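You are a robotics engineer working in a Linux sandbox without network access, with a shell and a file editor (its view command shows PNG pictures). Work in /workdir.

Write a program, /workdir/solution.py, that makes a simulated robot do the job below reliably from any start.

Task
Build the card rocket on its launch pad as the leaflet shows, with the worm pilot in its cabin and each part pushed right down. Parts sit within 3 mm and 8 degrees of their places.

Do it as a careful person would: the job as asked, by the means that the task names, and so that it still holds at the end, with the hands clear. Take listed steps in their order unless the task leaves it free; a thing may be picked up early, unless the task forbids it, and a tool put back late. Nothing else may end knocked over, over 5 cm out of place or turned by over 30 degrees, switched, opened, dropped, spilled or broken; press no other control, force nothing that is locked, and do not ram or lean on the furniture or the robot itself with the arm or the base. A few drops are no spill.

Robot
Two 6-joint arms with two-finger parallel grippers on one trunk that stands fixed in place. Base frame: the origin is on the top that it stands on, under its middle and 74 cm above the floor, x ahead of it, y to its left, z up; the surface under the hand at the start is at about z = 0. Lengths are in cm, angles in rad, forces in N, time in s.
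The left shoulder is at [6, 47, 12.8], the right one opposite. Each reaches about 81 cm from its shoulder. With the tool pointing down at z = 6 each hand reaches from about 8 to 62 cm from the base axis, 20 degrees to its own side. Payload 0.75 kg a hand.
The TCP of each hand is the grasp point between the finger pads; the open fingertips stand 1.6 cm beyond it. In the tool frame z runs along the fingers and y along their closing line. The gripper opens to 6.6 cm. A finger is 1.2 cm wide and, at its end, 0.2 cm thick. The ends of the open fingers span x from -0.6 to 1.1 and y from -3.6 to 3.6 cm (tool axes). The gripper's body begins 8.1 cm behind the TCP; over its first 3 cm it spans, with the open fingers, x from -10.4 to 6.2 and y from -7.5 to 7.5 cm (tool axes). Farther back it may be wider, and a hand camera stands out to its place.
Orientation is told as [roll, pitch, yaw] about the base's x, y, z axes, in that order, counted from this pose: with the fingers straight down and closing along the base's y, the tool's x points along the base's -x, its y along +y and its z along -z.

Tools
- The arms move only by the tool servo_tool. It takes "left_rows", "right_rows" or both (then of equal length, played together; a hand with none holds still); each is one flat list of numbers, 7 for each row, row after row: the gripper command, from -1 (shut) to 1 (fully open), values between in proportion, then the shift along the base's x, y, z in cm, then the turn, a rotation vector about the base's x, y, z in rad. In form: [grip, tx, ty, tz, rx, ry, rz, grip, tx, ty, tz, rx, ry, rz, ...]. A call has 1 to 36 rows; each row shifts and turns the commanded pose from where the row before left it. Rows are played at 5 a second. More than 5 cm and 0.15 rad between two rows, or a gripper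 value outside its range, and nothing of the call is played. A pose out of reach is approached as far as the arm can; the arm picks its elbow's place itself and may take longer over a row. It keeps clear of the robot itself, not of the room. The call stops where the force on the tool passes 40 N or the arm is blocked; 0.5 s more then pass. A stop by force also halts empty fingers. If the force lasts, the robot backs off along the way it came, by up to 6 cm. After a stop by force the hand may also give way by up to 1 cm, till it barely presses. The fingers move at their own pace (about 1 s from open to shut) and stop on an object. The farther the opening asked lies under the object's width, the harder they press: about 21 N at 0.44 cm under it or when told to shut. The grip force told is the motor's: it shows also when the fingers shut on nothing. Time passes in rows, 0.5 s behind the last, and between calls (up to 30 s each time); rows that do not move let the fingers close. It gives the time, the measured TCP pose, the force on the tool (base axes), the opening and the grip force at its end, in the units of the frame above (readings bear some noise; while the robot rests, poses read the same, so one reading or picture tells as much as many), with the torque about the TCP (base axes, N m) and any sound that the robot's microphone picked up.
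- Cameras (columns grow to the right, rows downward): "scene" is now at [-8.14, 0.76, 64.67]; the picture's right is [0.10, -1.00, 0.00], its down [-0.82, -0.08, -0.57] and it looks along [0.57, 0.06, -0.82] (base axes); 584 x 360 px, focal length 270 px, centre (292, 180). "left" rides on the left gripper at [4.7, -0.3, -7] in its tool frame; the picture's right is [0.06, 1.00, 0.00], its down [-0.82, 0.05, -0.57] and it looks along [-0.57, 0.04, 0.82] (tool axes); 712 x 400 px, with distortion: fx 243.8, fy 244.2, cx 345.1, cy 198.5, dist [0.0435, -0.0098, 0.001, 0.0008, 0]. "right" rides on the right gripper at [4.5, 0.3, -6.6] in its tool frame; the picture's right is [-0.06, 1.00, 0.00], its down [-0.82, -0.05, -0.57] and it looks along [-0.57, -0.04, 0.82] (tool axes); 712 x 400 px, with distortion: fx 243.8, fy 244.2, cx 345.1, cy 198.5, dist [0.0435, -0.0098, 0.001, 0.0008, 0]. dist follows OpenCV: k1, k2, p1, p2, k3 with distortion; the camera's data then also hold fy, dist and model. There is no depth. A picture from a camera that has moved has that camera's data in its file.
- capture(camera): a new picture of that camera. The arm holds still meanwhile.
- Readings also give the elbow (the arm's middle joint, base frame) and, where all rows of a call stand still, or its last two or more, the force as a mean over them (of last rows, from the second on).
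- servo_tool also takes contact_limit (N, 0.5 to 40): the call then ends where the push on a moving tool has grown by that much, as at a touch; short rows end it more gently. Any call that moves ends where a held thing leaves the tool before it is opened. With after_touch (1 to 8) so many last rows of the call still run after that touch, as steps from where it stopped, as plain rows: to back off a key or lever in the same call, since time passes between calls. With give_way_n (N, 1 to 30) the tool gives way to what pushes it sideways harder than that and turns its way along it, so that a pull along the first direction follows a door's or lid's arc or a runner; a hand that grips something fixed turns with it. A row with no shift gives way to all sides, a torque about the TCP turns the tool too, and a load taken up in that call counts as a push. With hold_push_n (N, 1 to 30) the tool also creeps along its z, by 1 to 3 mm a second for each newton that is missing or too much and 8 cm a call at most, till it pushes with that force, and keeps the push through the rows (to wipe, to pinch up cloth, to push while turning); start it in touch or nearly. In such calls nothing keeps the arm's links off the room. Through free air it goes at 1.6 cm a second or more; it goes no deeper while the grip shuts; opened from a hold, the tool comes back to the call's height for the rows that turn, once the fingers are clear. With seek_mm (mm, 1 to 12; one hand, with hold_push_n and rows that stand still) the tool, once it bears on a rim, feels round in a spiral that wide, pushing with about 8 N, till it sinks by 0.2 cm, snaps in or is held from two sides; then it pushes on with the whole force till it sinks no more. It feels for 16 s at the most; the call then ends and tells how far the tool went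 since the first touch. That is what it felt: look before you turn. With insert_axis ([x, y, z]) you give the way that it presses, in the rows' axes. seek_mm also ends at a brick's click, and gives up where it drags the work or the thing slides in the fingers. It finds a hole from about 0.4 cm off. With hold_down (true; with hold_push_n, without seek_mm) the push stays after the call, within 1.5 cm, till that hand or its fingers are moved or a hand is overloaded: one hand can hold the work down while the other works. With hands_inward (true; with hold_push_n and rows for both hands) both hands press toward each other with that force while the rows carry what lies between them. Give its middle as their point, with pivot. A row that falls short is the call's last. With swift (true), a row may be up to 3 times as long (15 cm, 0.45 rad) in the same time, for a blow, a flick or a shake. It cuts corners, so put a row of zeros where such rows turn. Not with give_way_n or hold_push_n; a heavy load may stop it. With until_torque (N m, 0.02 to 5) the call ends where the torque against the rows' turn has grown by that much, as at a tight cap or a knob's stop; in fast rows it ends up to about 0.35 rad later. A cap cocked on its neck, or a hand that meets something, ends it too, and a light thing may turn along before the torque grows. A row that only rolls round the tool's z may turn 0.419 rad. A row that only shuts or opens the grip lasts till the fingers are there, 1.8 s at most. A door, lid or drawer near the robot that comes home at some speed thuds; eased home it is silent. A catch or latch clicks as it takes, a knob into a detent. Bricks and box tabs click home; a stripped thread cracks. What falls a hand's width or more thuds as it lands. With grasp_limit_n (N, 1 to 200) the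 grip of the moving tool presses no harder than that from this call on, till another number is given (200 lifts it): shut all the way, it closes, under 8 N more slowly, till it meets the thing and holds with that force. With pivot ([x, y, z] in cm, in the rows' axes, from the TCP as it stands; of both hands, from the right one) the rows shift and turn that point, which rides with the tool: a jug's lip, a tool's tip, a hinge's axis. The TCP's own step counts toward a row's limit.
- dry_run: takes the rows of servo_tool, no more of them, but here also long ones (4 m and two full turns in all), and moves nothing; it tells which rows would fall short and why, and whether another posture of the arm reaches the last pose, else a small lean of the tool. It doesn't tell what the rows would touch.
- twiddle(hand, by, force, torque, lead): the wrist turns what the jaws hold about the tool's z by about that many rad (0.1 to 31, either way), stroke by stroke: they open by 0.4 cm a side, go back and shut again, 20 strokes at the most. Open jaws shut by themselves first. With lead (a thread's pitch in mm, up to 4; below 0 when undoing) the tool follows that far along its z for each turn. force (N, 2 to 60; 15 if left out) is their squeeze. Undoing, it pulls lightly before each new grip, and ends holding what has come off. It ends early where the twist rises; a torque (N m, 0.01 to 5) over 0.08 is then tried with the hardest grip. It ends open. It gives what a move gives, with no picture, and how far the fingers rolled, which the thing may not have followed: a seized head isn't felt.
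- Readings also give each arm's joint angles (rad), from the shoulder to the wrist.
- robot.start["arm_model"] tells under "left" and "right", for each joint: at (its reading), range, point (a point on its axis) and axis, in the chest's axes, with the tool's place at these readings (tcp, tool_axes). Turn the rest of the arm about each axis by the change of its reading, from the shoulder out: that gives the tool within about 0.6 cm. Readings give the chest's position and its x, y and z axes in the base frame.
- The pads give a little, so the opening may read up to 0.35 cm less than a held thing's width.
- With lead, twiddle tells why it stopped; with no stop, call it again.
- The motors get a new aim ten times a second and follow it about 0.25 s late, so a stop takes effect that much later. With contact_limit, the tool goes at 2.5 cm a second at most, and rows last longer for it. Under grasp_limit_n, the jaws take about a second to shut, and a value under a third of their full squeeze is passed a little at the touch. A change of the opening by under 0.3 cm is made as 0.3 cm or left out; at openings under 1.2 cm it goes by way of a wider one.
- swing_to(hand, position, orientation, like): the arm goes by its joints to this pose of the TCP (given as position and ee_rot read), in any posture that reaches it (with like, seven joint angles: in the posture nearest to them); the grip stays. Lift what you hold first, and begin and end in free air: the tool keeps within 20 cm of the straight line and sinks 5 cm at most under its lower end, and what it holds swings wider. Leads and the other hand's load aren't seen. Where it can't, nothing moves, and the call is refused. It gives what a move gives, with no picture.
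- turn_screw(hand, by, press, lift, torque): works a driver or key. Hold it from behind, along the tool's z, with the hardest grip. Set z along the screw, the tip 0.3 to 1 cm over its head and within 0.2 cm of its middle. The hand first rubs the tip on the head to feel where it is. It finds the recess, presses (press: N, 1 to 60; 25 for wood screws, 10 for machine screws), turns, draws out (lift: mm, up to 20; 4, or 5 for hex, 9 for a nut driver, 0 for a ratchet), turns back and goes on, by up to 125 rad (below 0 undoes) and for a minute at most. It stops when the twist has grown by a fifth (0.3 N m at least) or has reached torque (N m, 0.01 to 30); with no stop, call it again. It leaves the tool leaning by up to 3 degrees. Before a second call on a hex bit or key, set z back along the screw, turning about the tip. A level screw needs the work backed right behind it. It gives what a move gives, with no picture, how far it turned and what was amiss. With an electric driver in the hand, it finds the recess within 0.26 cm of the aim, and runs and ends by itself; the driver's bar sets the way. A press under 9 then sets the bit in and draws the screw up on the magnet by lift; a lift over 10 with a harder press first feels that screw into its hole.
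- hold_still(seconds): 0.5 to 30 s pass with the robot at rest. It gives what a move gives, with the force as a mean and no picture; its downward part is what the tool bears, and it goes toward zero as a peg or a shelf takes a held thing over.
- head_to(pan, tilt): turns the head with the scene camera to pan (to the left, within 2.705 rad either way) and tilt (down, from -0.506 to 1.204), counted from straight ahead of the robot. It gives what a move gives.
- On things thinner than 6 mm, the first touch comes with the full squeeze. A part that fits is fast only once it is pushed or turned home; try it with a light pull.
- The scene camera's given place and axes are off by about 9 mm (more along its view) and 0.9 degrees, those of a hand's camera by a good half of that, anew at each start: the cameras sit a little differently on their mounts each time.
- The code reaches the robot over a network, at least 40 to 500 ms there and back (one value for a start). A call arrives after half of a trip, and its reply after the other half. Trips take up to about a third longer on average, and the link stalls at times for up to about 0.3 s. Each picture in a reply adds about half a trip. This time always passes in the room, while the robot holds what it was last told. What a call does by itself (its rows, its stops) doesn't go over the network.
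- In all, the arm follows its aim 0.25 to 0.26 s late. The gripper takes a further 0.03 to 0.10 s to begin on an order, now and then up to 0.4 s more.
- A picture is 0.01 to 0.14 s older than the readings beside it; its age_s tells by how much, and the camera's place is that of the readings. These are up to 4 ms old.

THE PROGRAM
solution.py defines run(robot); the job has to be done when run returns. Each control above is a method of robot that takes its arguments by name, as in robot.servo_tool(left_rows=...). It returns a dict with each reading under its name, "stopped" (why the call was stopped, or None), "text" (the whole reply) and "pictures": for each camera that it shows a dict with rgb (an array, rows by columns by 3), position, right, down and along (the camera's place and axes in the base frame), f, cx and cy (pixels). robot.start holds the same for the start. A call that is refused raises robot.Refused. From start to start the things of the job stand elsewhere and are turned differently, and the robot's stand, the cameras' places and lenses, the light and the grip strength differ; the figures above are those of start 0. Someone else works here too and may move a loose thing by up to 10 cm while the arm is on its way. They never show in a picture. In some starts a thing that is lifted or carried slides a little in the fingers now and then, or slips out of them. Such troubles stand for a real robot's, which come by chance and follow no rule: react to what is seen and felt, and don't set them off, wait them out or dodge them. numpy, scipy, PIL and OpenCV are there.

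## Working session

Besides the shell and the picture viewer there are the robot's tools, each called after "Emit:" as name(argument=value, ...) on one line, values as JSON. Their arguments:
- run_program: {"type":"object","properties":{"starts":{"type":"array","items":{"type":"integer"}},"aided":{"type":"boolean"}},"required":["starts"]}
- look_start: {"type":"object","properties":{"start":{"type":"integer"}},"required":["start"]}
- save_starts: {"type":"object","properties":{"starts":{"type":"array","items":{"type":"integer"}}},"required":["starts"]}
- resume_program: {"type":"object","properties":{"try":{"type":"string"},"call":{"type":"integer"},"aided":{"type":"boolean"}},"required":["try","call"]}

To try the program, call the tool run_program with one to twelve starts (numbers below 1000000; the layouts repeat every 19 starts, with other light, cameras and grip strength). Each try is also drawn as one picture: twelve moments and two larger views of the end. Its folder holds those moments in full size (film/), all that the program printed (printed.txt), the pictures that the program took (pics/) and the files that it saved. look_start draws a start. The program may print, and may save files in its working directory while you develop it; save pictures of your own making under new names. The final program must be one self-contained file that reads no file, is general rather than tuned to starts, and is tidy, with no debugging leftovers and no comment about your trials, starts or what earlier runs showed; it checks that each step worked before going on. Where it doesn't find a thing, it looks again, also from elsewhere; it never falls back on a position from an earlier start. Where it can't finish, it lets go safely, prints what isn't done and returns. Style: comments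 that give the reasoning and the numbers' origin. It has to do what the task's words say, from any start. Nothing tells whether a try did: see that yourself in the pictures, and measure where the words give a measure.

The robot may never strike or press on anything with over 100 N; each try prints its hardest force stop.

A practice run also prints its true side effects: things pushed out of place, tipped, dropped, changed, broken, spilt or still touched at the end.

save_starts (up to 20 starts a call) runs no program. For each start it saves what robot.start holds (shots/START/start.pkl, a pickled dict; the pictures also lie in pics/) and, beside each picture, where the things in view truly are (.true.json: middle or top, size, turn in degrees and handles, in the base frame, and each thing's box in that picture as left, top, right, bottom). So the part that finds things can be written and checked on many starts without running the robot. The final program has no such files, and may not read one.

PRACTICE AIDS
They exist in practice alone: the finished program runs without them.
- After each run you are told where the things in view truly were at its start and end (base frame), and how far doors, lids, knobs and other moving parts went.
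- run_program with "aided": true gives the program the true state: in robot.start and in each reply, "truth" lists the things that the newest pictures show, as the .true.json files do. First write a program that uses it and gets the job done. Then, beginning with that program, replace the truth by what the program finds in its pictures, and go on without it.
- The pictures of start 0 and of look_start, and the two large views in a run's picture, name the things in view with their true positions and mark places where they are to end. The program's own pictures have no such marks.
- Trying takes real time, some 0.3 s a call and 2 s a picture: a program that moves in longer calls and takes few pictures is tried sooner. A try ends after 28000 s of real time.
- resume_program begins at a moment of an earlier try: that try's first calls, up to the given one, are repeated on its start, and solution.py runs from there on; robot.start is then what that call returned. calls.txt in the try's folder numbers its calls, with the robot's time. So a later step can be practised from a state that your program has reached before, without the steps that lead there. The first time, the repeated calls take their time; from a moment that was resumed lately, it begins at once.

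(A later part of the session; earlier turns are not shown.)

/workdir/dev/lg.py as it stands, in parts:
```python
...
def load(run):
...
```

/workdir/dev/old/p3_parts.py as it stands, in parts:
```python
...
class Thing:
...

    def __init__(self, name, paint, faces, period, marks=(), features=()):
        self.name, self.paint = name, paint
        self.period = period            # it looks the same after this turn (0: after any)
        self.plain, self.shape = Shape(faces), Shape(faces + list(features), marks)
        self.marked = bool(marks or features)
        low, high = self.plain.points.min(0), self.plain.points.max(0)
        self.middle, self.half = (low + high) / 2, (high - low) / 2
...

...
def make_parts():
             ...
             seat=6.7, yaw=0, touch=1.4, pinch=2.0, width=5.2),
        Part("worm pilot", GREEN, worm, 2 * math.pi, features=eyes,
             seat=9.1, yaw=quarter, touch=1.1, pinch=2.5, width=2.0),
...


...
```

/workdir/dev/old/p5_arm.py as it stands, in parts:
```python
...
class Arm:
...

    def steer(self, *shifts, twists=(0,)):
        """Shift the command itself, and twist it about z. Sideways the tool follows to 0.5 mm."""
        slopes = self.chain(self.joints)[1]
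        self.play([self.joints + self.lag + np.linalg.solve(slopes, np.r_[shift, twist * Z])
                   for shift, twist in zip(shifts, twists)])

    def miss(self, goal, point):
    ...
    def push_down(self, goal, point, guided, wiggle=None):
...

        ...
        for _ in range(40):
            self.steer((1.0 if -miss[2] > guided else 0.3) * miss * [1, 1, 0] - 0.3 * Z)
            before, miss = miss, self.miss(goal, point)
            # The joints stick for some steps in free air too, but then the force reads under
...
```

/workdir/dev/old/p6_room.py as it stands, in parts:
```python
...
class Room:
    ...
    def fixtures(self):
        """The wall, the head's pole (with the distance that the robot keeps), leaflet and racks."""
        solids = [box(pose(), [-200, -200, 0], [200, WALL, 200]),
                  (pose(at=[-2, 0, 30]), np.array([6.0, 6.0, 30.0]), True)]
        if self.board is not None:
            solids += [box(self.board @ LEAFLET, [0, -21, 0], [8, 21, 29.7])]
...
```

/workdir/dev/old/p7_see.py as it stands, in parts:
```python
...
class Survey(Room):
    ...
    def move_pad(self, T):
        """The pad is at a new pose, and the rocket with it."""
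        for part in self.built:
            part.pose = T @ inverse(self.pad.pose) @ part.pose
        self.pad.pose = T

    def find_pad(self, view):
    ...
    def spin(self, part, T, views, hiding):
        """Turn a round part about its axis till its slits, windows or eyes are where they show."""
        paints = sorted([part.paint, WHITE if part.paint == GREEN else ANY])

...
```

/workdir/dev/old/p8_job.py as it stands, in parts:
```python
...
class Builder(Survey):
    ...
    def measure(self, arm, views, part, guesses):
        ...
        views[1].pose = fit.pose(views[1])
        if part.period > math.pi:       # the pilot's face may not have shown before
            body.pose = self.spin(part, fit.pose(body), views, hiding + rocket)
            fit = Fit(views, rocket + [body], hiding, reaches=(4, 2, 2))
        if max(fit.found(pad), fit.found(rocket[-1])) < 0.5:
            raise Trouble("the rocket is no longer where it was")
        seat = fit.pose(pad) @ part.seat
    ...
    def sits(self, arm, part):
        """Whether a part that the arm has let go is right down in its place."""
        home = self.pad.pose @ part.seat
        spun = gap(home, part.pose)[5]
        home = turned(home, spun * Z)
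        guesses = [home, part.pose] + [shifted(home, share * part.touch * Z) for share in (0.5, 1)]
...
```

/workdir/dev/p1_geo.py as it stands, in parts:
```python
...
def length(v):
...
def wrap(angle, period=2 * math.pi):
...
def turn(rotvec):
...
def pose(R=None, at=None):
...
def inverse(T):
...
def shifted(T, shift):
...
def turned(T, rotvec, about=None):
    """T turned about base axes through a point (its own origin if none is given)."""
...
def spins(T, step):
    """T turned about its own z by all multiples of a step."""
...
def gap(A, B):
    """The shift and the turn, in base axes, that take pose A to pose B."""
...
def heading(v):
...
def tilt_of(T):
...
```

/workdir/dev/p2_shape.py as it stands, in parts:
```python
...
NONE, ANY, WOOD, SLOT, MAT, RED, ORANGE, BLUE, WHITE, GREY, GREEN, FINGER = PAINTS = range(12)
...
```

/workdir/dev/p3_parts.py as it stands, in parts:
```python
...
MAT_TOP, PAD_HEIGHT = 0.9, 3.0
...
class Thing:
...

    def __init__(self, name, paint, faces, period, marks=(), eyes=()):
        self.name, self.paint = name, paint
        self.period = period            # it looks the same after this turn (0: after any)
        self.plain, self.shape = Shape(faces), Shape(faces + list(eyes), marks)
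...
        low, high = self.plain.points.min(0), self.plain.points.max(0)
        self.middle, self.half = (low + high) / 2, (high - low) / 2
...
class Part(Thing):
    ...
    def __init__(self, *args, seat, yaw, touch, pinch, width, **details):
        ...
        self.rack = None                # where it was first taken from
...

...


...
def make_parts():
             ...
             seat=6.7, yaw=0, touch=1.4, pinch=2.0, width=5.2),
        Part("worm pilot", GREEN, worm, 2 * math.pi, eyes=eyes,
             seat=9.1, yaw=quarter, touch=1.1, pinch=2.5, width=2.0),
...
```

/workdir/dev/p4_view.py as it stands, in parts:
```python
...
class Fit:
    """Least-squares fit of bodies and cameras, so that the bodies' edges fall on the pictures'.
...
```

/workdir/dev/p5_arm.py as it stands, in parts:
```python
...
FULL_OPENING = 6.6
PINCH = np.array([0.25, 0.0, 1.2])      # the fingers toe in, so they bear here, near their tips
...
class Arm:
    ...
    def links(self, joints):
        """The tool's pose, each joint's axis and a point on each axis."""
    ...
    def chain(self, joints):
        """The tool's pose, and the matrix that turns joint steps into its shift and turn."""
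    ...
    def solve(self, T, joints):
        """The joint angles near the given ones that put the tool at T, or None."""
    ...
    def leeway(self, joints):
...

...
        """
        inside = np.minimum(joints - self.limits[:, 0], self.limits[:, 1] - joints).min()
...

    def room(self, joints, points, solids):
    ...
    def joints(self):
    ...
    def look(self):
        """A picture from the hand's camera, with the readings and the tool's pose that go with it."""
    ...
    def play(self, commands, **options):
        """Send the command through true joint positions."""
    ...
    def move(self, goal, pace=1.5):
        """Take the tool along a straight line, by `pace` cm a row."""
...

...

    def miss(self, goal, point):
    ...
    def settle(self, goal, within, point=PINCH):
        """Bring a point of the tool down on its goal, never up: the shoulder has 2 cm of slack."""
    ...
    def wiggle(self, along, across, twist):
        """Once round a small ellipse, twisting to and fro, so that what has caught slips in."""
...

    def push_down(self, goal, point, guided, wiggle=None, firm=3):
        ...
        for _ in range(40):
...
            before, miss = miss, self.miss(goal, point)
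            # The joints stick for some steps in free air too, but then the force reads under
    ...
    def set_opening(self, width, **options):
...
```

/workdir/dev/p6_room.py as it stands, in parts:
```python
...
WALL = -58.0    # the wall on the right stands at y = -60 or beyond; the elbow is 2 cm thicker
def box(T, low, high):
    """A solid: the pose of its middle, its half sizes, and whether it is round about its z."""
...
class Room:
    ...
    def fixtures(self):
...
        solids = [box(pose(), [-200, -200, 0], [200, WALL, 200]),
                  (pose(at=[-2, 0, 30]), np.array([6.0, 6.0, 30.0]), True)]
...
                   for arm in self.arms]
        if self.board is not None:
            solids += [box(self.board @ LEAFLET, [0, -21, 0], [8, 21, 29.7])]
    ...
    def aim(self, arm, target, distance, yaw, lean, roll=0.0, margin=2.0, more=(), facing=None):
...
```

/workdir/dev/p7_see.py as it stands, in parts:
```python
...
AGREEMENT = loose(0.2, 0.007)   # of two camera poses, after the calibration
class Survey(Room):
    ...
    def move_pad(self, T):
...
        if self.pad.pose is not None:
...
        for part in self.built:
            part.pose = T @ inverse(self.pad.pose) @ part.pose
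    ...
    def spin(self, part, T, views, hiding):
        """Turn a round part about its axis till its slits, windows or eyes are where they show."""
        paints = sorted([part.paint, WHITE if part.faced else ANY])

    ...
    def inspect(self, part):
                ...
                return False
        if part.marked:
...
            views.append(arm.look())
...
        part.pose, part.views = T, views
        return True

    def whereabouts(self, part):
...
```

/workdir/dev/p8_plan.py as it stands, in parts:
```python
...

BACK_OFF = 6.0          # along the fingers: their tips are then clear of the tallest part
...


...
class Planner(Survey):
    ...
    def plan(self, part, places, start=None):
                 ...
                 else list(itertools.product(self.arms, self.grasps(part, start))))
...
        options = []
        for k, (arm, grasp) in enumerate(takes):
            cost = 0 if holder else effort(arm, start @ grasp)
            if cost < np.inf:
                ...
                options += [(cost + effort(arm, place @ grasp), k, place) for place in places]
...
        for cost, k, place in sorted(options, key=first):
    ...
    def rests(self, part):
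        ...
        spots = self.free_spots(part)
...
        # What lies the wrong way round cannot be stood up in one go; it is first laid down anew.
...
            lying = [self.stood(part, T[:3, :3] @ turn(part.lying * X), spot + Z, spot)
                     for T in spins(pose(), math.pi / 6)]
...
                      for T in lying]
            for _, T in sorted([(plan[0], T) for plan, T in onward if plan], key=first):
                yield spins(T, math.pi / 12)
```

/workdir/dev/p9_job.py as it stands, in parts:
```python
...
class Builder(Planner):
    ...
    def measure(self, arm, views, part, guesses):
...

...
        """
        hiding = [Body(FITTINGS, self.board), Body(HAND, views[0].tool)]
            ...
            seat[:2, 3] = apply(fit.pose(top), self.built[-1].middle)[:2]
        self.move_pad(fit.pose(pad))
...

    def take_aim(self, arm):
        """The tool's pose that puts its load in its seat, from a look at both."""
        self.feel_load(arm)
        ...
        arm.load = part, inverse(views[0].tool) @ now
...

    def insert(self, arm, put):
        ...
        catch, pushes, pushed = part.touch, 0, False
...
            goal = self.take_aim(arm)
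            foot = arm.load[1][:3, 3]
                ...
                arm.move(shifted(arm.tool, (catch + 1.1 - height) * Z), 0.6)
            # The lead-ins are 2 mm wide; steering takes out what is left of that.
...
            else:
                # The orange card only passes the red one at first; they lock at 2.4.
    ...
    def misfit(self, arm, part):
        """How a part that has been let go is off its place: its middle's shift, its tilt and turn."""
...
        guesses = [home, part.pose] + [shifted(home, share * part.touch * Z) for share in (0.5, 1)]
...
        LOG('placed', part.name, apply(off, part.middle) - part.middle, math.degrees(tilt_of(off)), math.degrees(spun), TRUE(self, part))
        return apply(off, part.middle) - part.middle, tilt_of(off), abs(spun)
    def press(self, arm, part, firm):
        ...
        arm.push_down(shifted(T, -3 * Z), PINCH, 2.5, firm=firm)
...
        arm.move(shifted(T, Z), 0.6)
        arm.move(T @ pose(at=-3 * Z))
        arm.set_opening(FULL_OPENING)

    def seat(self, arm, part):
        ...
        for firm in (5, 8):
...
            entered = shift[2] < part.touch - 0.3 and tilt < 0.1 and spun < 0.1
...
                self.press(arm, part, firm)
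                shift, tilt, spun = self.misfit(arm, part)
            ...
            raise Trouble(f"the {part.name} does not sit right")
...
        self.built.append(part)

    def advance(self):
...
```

View /workdir/v/a.png

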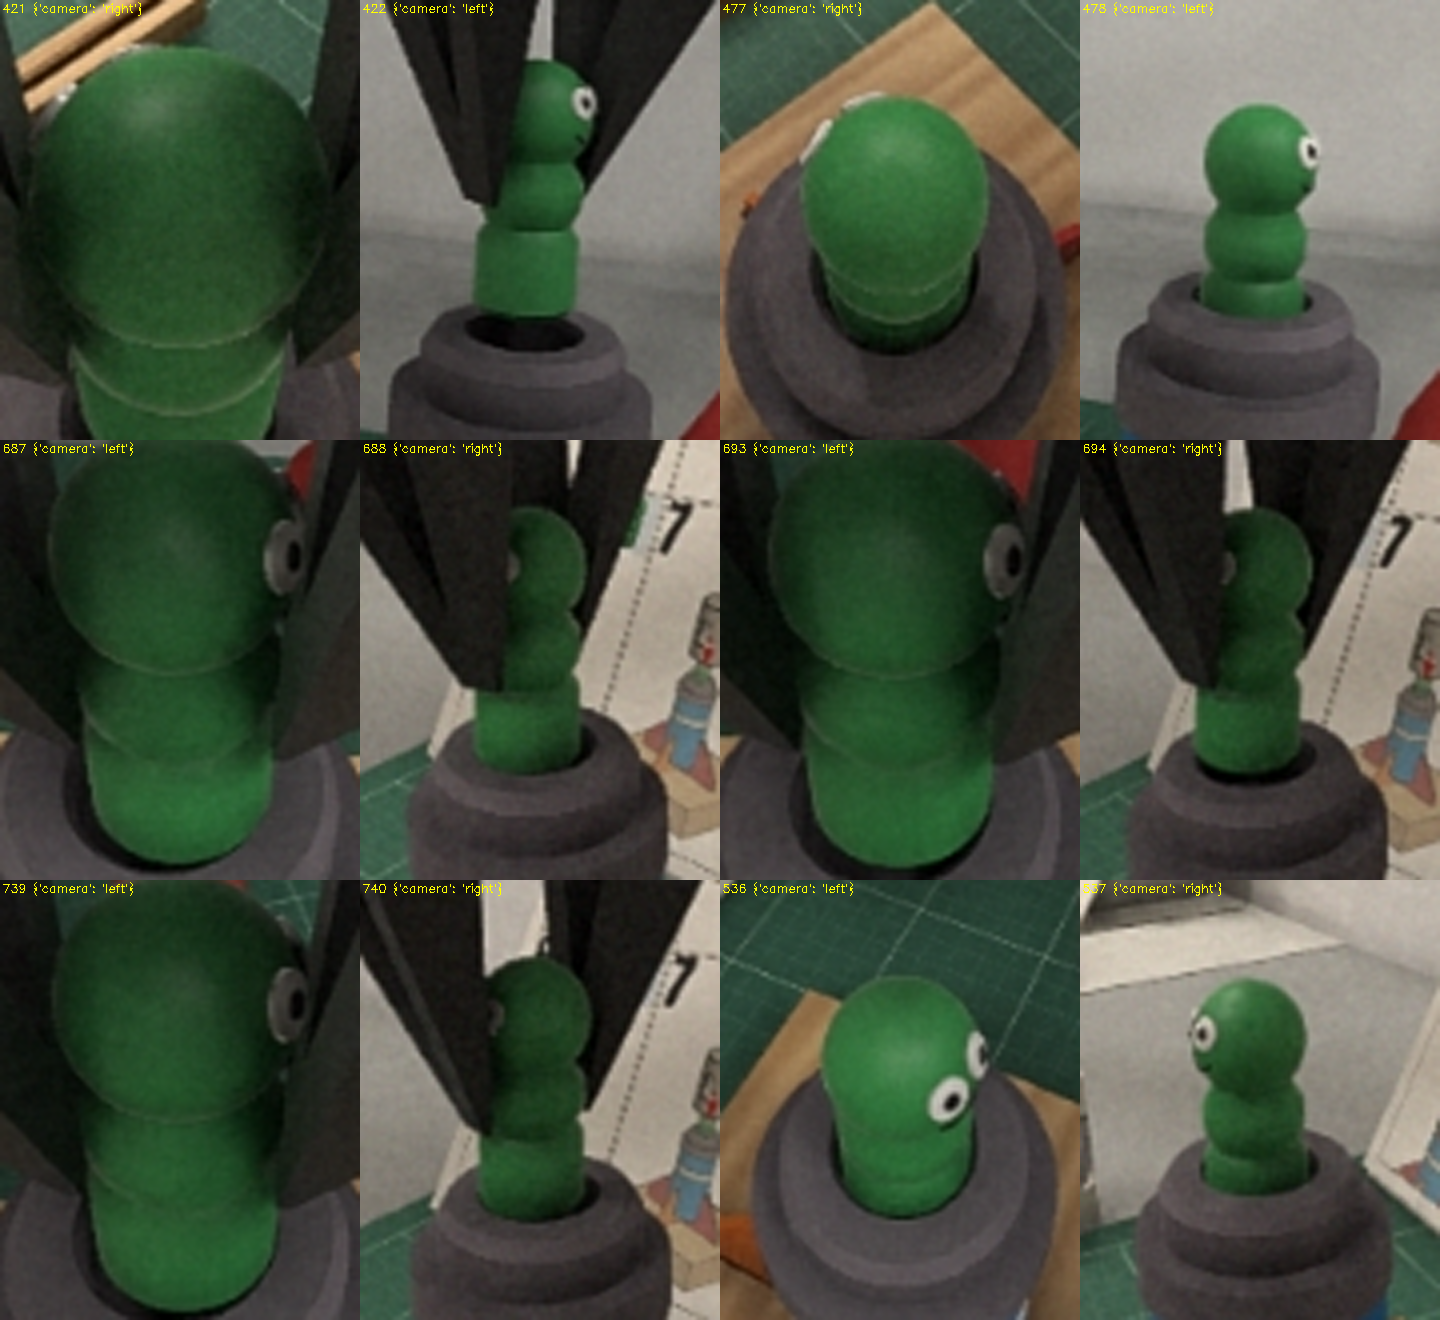

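```bash
cd /workdir
cd dev; python3 - <<'EOF'
def edit(f,*pairs):
    s=open(f).read()
    for a,b in pairs:
        assert s.count(a)==1,(f,a,s.count(a))
        s=s.replace(a,b)
    open(f,'w').write(s)
edit('p5_arm.py',
('''        """How far a posture is from the stops, a straight elbow and the wrist's rolls in line."""
        inside = np.minimum(joints - self.limits[:, 0], self.limits[:, 1] - joints).min()
        return min(inside - 0.1, joints[2] - 0.5, joints[4] - 0.25)
''','''        """How far a posture is from the stops and from where control is lost.

        That is at a straight elbow, with the wrist's two rolls in line, or the wrist over the waist.
        """
        inside = np.minimum(joints - self.limits[:, 0], self.limits[:, 1] - joints).min()
        outward = length((self.links(joints)[2][4] - self.shoulder)[:2])
        return min(inside - 0.1, joints[2] - 0.5, joints[4] - 0.25, (outward - 10) / 30)
'''),
('''    def steer(self, *shifts, twists=(0,)):
        """Shift the command itself, and twist it about z. Sideways the tool follows to 0.5 mm."""
        slopes = self.chain(self.joints)[1]
        self.play([self.joints + self.lag + np.linalg.solve(slopes, np.r_[shift, twist * Z])
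                   for shift, twist in zip(shifts, twists)])
''','''    def steer(self, shifts, turns=0 * Z, point=PINCH):
        """Shift the command itself, and turn it about a point. Sideways the tool follows to 0.5 mm."""
        T, slopes = self.chain(self.joints)
        shifts, turns = np.atleast_2d(shifts, turns)
        steps = np.hstack([shifts - np.cross(turns, T[:3, :3] @ point), turns])
        self.play(list(self.joints + self.lag + np.linalg.solve(slopes, steps.T).T))
'''),
('''        angles = np.linspace(0, 2 * math.pi, 13)
        self.steer(*[math.sin(a) * along + math.cos(a) * across for a in angles], 0 * Z,
                   twists=np.r_[twist * np.sin(2 * angles), 0])
''','''        angles = np.linspace(0, 2 * math.pi, 13)[:, None]
        self.steer(np.vstack([np.sin(angles) * along + np.cos(angles) * across, 0 * Z]),
                   np.vstack([np.sin(2 * angles) * twist * Z, 0 * Z]))
'''),
('''            self.steer((1.0 if -miss[2] > guided else 0.3) * miss * [1, 1, 0] - 0.3 * Z)
''','''            # A push of 10 N bends the wrist by 2 degrees, which would wedge a tube. Tilts under
            # 0.012 are left alone, as the joints move in steps of half that.
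            tilt = gap(self.tool, goal)[3:] * [1, 1, 0]
            self.steer((1.0 if -miss[2] > guided else 0.3) * miss * [1, 1, 0] - 0.3 * Z,
                       0.7 * tilt * (length(tilt) > 0.012), point)
'''))
edit('p6_room.py',
('''        """The wall, the head's pole (with the distance that the robot keeps), leaflet and racks."""
        solids = [box(pose(), [-200, -200, 0], [200, WALL, 200]),
                  (pose(at=[-2, 0, 30]), np.array([6.0, 6.0, 30.0]), True)]
''','''        """The wall, the leaflet, the racks, and the robot's pole and bases with its own margin."""
        solids = [box(pose(), [-200, -200, 0], [200, WALL, 200]),
                  (pose(at=[-2, 0, 30]), np.array([6.0, 6.0, 30.0]), True)]
        solids += [(pose(at=arm.shoulder * [1, 1, 0]), np.array([9.5, 9.5, 19.0]), True)
                   for arm in self.arms]
'''))
edit('p7_see.py',
('''        """The pad is at a new pose, and the rocket with it."""
        if self.pad.pose is not None:
            spun = gap(self.pad.pose, T)[5]
            T = turned(T, (wrap(spun, self.pad.period) - spun) * Z)
''','''        """The pad stands at a new place on the mat, and the rocket with it."""
        yaw = heading(T[:, 0])
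        if self.pad.pose is not None:
            before = heading(self.pad.pose[:, 0])
            yaw = before + wrap(yaw - before, self.pad.period)
        T = pose(turn(yaw * Z), [T[0, 3], T[1, 3], MAT_TOP])
'''),
('''        part.pose = self.spin(part, T, views, hiding) if part.marked else T
        part.views = views
        return True
''','''        if part.marked:
            T = self.spin(part, T, views, hiding)
        # The pilot's face may have been turned away, so it gets a look from where it seems to be.
        if part.faced and tilt_of(T) < 0.5 and self.aim(arm, spot, 14, heading(-T[:, 0]), 0.3):
            views[1].spread = AGREEMENT
            views.append(arm.look())
            T = self.spin(part, self.refit(part, T, views)[1], views, hiding)
        part.pose, part.views = T, views
        return True
'''),
("WHITE if part.paint == GREEN else ANY","WHITE if part.faced else ANY"))
edit('p3_parts.py',
('''        self.marked = bool(marks or features)
''','''        self.marked, self.faced = bool(marks or eyes), bool(eyes)
'''),
('marks=(), features=()):','marks=(), eyes=()):'),('list(features)','list(eyes)'),('features=eyes','eyes=eyes'))
edit('p8_plan.py',
('''        options = []
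        for k, (arm, grasp) in enumerate(takes):
''','''        if part.faced and self.on_rocket(places[0]):
            # Only with its face to the hand's camera can the pilot's turn be measured well.
            takes = [take for take in takes if take[1][0, 0] > (0.7 if holder else 0.85)]
        options = []
        for k, (arm, grasp) in enumerate(takes):
'''),
("best, at_start = (np.inf,), {0: 0} if holder else {}","best, at_start = (WORST_PLAN,), {0: 0} if holder else {}"),
('''BACK_OFF = 6.0          # along the fingers: their tips are then clear of the tallest part
''','''BACK_OFF = 6.0          # along the fingers: their tips are then clear of the tallest part
WORST_PLAN = 2.3        # standing up the lying cone, with the hand at its greatest lean, costs 2
'''),
('''        for spot in spots:
            yield spins(pose(at=spot), math.pi / 6)
''','''        upright = [spins(pose(at=spot), math.pi / 6) for spot in spots]
        yield from upright
'''),
('''        for spot in spots:
            lying =''','''        for spot, standing in zip(spots, upright):
            lying ='''),
('''            onward = [(self.plan(part, self.seats(part), T), T) for T in lying]
''','''            onward = [(self.plan(part, standing if part.faced else self.seats(part), T), T)
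                      for T in lying]
'''))
edit('p9_job.py',
('''        if part.period > math.pi:       # the pilot's face may not have shown before
            views[1].pose = fit.pose(views[1])
            body.pose = self.spin(part, fit.pose(body), views, hiding + rocket)
            fit = Fit(views, rocket + [body], hiding, reaches=(4, 2, 2))
''',''),
('''        Returns the part's pose and its seat's, as this arm reckons.
''','''        Returns the part's pose, and that of its seat with the least turn, as this arm reckons.
'''),
('''        self.move_pad(fit.pose(pad))
        return fit.pose(body), seat
''','''        self.move_pad(fit.pose(pad))
        return fit.pose(body), part.nearest(seat, fit.pose(body))
'''),
('''        """The tool's pose that puts its load in its seat with the least turn, from a look at both."""''',
 '''        """The tool's pose that puts its load in its seat, from a look at both."""'''),
('''        spun = gap(seat, now)[5]
        spun -= wrap(spun, part.period) if part.period else 0
        return turned(seat, spun * Z) @ inverse(arm.load[1])
''','''        return seat @ inverse(arm.load[1])
'''),
('''        for _ in range(16):
            goal = self.take_aim(arm)''','''        for looks in range(14):
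            goal = self.take_aim(arm)'''),
('''            elif askew > 0.3:
                arm.move(shifted(arm.tool, max(part.touch + 2 - height, 0) * Z))
                self.bring(arm, goal)
            # The lead-ins are 2 mm wide; steering takes out what is left of that.
            elif height > catch + 0.9 or length(miss[:2]) > 0.15 or askew > 0.03:
                above = catch + (1.2 if height > catch + 1.6 else 0.45)
                arm.settle(shifted(goal, above * Z), 0.06, foot)
''','''            # The lead-ins are 2 mm wide; steering takes out what is left of that.
            elif height > catch + 1.4 or length(miss[:2]) > 0.15 or askew > 0.025 + 0.004 * looks:
                arm.settle(shifted(goal, (catch + 0.8) * Z), 0.06, foot)
'''),
('''        home = self.pad.pose @ part.seat
        home = turned(home, gap(home, part.pose)[5] * Z)
''','''        home = part.nearest(self.pad.pose @ part.seat, part.pose)
'''),
('''        part.pose, _ = self.measure(arm, self.pair_of_views(arm), part, guesses)
        off = inverse(self.pad.pose @ part.seat) @ part.pose
        spun = wrap(heading(off[:, 0]), part.period) if part.period else 0
''','''        part.pose, seat = self.measure(arm, self.pair_of_views(arm), part, guesses)
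        off = inverse(seat) @ part.pose
        spun = heading(off[:, 0])
'''),
('''        arm.move(shifted(T, Z), 0.6)
        arm.move(T @ pose(at=-3 * Z))
        arm.set_opening(FULL_OPENING)
''','''        # Left as they are, they would be wedged there and take the part along.
        arm.set_opening(2.0 if part.hollow else FULL_OPENING)
        arm.move(shifted(T, Z), 0.6)
        arm.move(T @ pose(at=-3 * Z))
        arm.set_opening(FULL_OPENING)
'''),
('''            # The cone is 16 cm above the slit tube's foot, so there 1 degree comes to 3 mm.
            square = tilt < (0.05 if part.paint == GREEN else 0.016)
            entered = shift[2] < part.touch - 0.3 and tilt < 0.1 and spun < 0.1
            if part.round and entered and not (square and shift[2] < 0.08 and length(shift) < 0.2):
''','''            # A tilt low in the rocket moves the cone's middle by 2 to 3 mm for each degree.
            down = shift[2] < 0.1 and (tilt < 0.018 or part.faced)
            entered = shift[2] < part.touch - 0.3 and tilt < 0.1 and spun < 0.1
            if part.round and entered and not down:
'''),
('''        self.built.append(part)
''','''        part.pose = part.nearest(self.pad.pose @ part.seat, part.pose)
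        self.built.append(part)
'''))
edit('p3_parts.py',
('''        self.tried = []                 # the arms and tool poses with which it has been taken
''','''        self.tried = []                 # the arms and tool poses with which it has been taken
        self.hollow = self.paint in (BLUE, WHITE)

    def nearest(self, place, T):
        """A place, turned about its z as near to a pose as it can be and still look the same."""
        spun = heading((inverse(place) @ T)[:, 0])
        return place @ pose(turn((spun - (wrap(spun, self.period) if self.period else 0)) * Z))
'''))
EOF
./mk.sh e7.py; (python3 t51.py 0 2 4 6 8 10 12 14 16 18 > /tmp/a.txt 2>&1 & python3 t51.py 1 3 5 7 9 11 13 15 17 > /tmp/b.txt 2>&1; wait); cat /tmp/a.txt /tmp/b.txt | sort -n | sed 's/ f0\.[0-9]*//g'
```

```text
0 8s l c0.0 T11 L11 | r c0.1 T6 L6 | l c0.1 T21 L11 | r c0.4 T11 L11 | r c0.5 T17 L17 | l c0.1 T23 L23 | r c0.2 T17 L17
1 10s l c0.0 T17 L17 | r c0.0 T11 L11 | l c0.0 T17 L17 | r c0.3 T6 L6 | r c0.2 T6 L6 | l c0.2 T29 L29 | r c0.1 T6 L6
2 8s r c0.0 T11 L11 | r c0.1 T11 L11 | l c0.1 T17 L17 | r c0.5 T10 L11 | r c0.0 T11 L11 ASIDE tilt0 -> r c0.5 T17 L17 | l c0.3 T34 L34 | r c0.3 T17 L17
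3 9s r c0.0 T11 L11 | r c0.1 T6 L6 | l c0.9 T44 L46 | r c0.3 T6 L6 | r c0.2 T0 L0 | r c0.1 T17 L17 | r c0.1 T6 L6
4 16s r c0.0 T11 L11 | r c0.0 T6 L6 | l c0.3 T15 L2 ASIDE tilt90 -> r c0.9 T44 L46 | r c0.3 T6 L6 | r c0.9 T0 L0 | r c0.2 T29 L29 | r c0.1 T6 L6
5 8s l c0.1 T17 L17 | r c0.0 T11 L11 | l c0.0 T17 L17 | r c0.4 T11 L11 | r c0.3 T11 L11 | l c0.2 T29 L29 | r c0.2 T17 L17
6 12s l c0.0 T11 L11 | r c0.1 T6 L6 | l c0.0 T17 L11 | r c0.3 T6 L6 | r c0.3 T0 L0 | l c0.1 T23 L23 | r c0.1 T11 L11
7 9s r c0.0 T11 L11 | r c0.1 T6 L6 | l c0.1 T17 L17 | r c0.4 T6 L6 | r c0.2 T0 L0 | r c0.1 T23 L23 | r c0.1 T6 L6
8 15s l c0.0 T11 L11 | r c0.1 T6 L6 | l c0.0 T11 L11 | r c0.3 T6 L6 | r c0.4 T3 L4 ASIDE tilt90 -> NOPLAN | l c0.1 T28 L17 | r c0.1 T11 L11
9 11s r c0.0 T11 L11 | r c0.1 T6 L6 | l c0.1 T23 L23 | r c0.3 T6 L6 | r c1.3 T38 L52 ASIDE tilt0 -> r c0.0 T6 L6 | l c0.3 T34 L34 | r c0.1 T6 L6
10 11s l c0.0 T11 L11 | r c0.1 T6 L6 | l c0.0 T11 L11 | r c0.3 T6 L6 | r c0.2 T0 L0 | l c0.1 T23 L23 | r c1.9 T49 L57
11 7s l c0.0 T11 L11 | r c0.1 T11 L11 | l c0.1 T21 L11 | r c0.4 T11 L11 | r c0.5 T17 L17 | l c0.1 T23 L23 | r c0.3 T17 L17
12 5s l c0.0 T11 L11 | r c0.0 T11 L11 | l c0.0 T11 L11 | r c1.8 T42 L52 | r c0.1 T6 L6 ASIDE tilt0 -> r c0.2 T11 L11 | l c0.1 T23 L23 | r c0.2 T17 L17
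13 15s r c0.0 T11 L11 | r c0.1 T6 L6 | l c0.1 T23 L23 | r c0.4 T11 L11 | r c0.9 T2 L4 ASIDE tilt90 -> NOPLAN | l c0.5 T35 L34 | r c0.1 T6 L6
14 11s l c0.0 T11 L11 | r c0.1 T6 L6 | l c0.0 T11 L11 | r c0.3 T6 L6 | r c0.3 T11 L11 | l c0.0 T17 L17 | r c2.0 T50 L57
15 10s r c0.0 T11 L11 | r c0.0 T6 L6 | l c0.1 T23 L23 | r c0.3 T6 L6 | r c0.3 T0 L0 | l c0.4 T34 L34 | r c0.1 T6 L6
16 9s l c0.0 T17 L17 | r c0.0 T11 L11 | l c0.0 T17 L17 | r c0.3 T6 L6 | r c0.1 T6 L6 | l c0.2 T29 L29 | r c0.1 T6 L6
17 6s l c0.0 T11 L11 | r c0.0 T11 L11 | l c0.0 T15 L6 | r c0.5 T17 L17 | r c0.5 T23 L23 | l c0.0 T17 L17 | r c0.6 T6 L23
18 4s r c0.0 T11 L11 | r c0.1 T11 L11 | l c0.0 T17 L17 | r c1.8 T33 L57 | r c0.3 T11 L11 | l c0.1 T23 L23 | r c2.0 T54 L57
```

```bash
cd /workdir; ls dev; wc -l dev/p[0-9]_*.py solution.py
```

```text
e6.py
e7.py
e8.py
kit.py
lg.py
mk.sh
old
p1_geo.py
p2_shape.py
p3_parts.py
p4_view.py
p5_arm.py
p6_room.py
p7_see.py
p8_plan.py
p9_job.py
pushes.py
rec.py
rp.py
shapes_dev.py
sim.py
t10.py
t20.py
t30.py
t31.py
t32.py
t33.py
t34.py
t35.py
t36.py
t37.py
t38.py
t39.py
t40.py
t41.py
t42.py
t43.py
t44.py
t45.py
t46.py
t47.py
t48.py
t49.py
t50.py
t51.py
t52.py
t53.py
t54.py
t55.py
t56.py
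t57.py
t58.py
t60.py
    99 dev/p1_geo.py
   106 dev/p2_shape.py
   175 dev/p3_parts.py
   253 dev/p4_view.py
   296 dev/p5_arm.py
   147 dev/p6_room.py
   344 dev/p7_see.py
   127 dev/p8_plan.py
   310 dev/p9_job.py
  1898 solution.py
  3755 total
```

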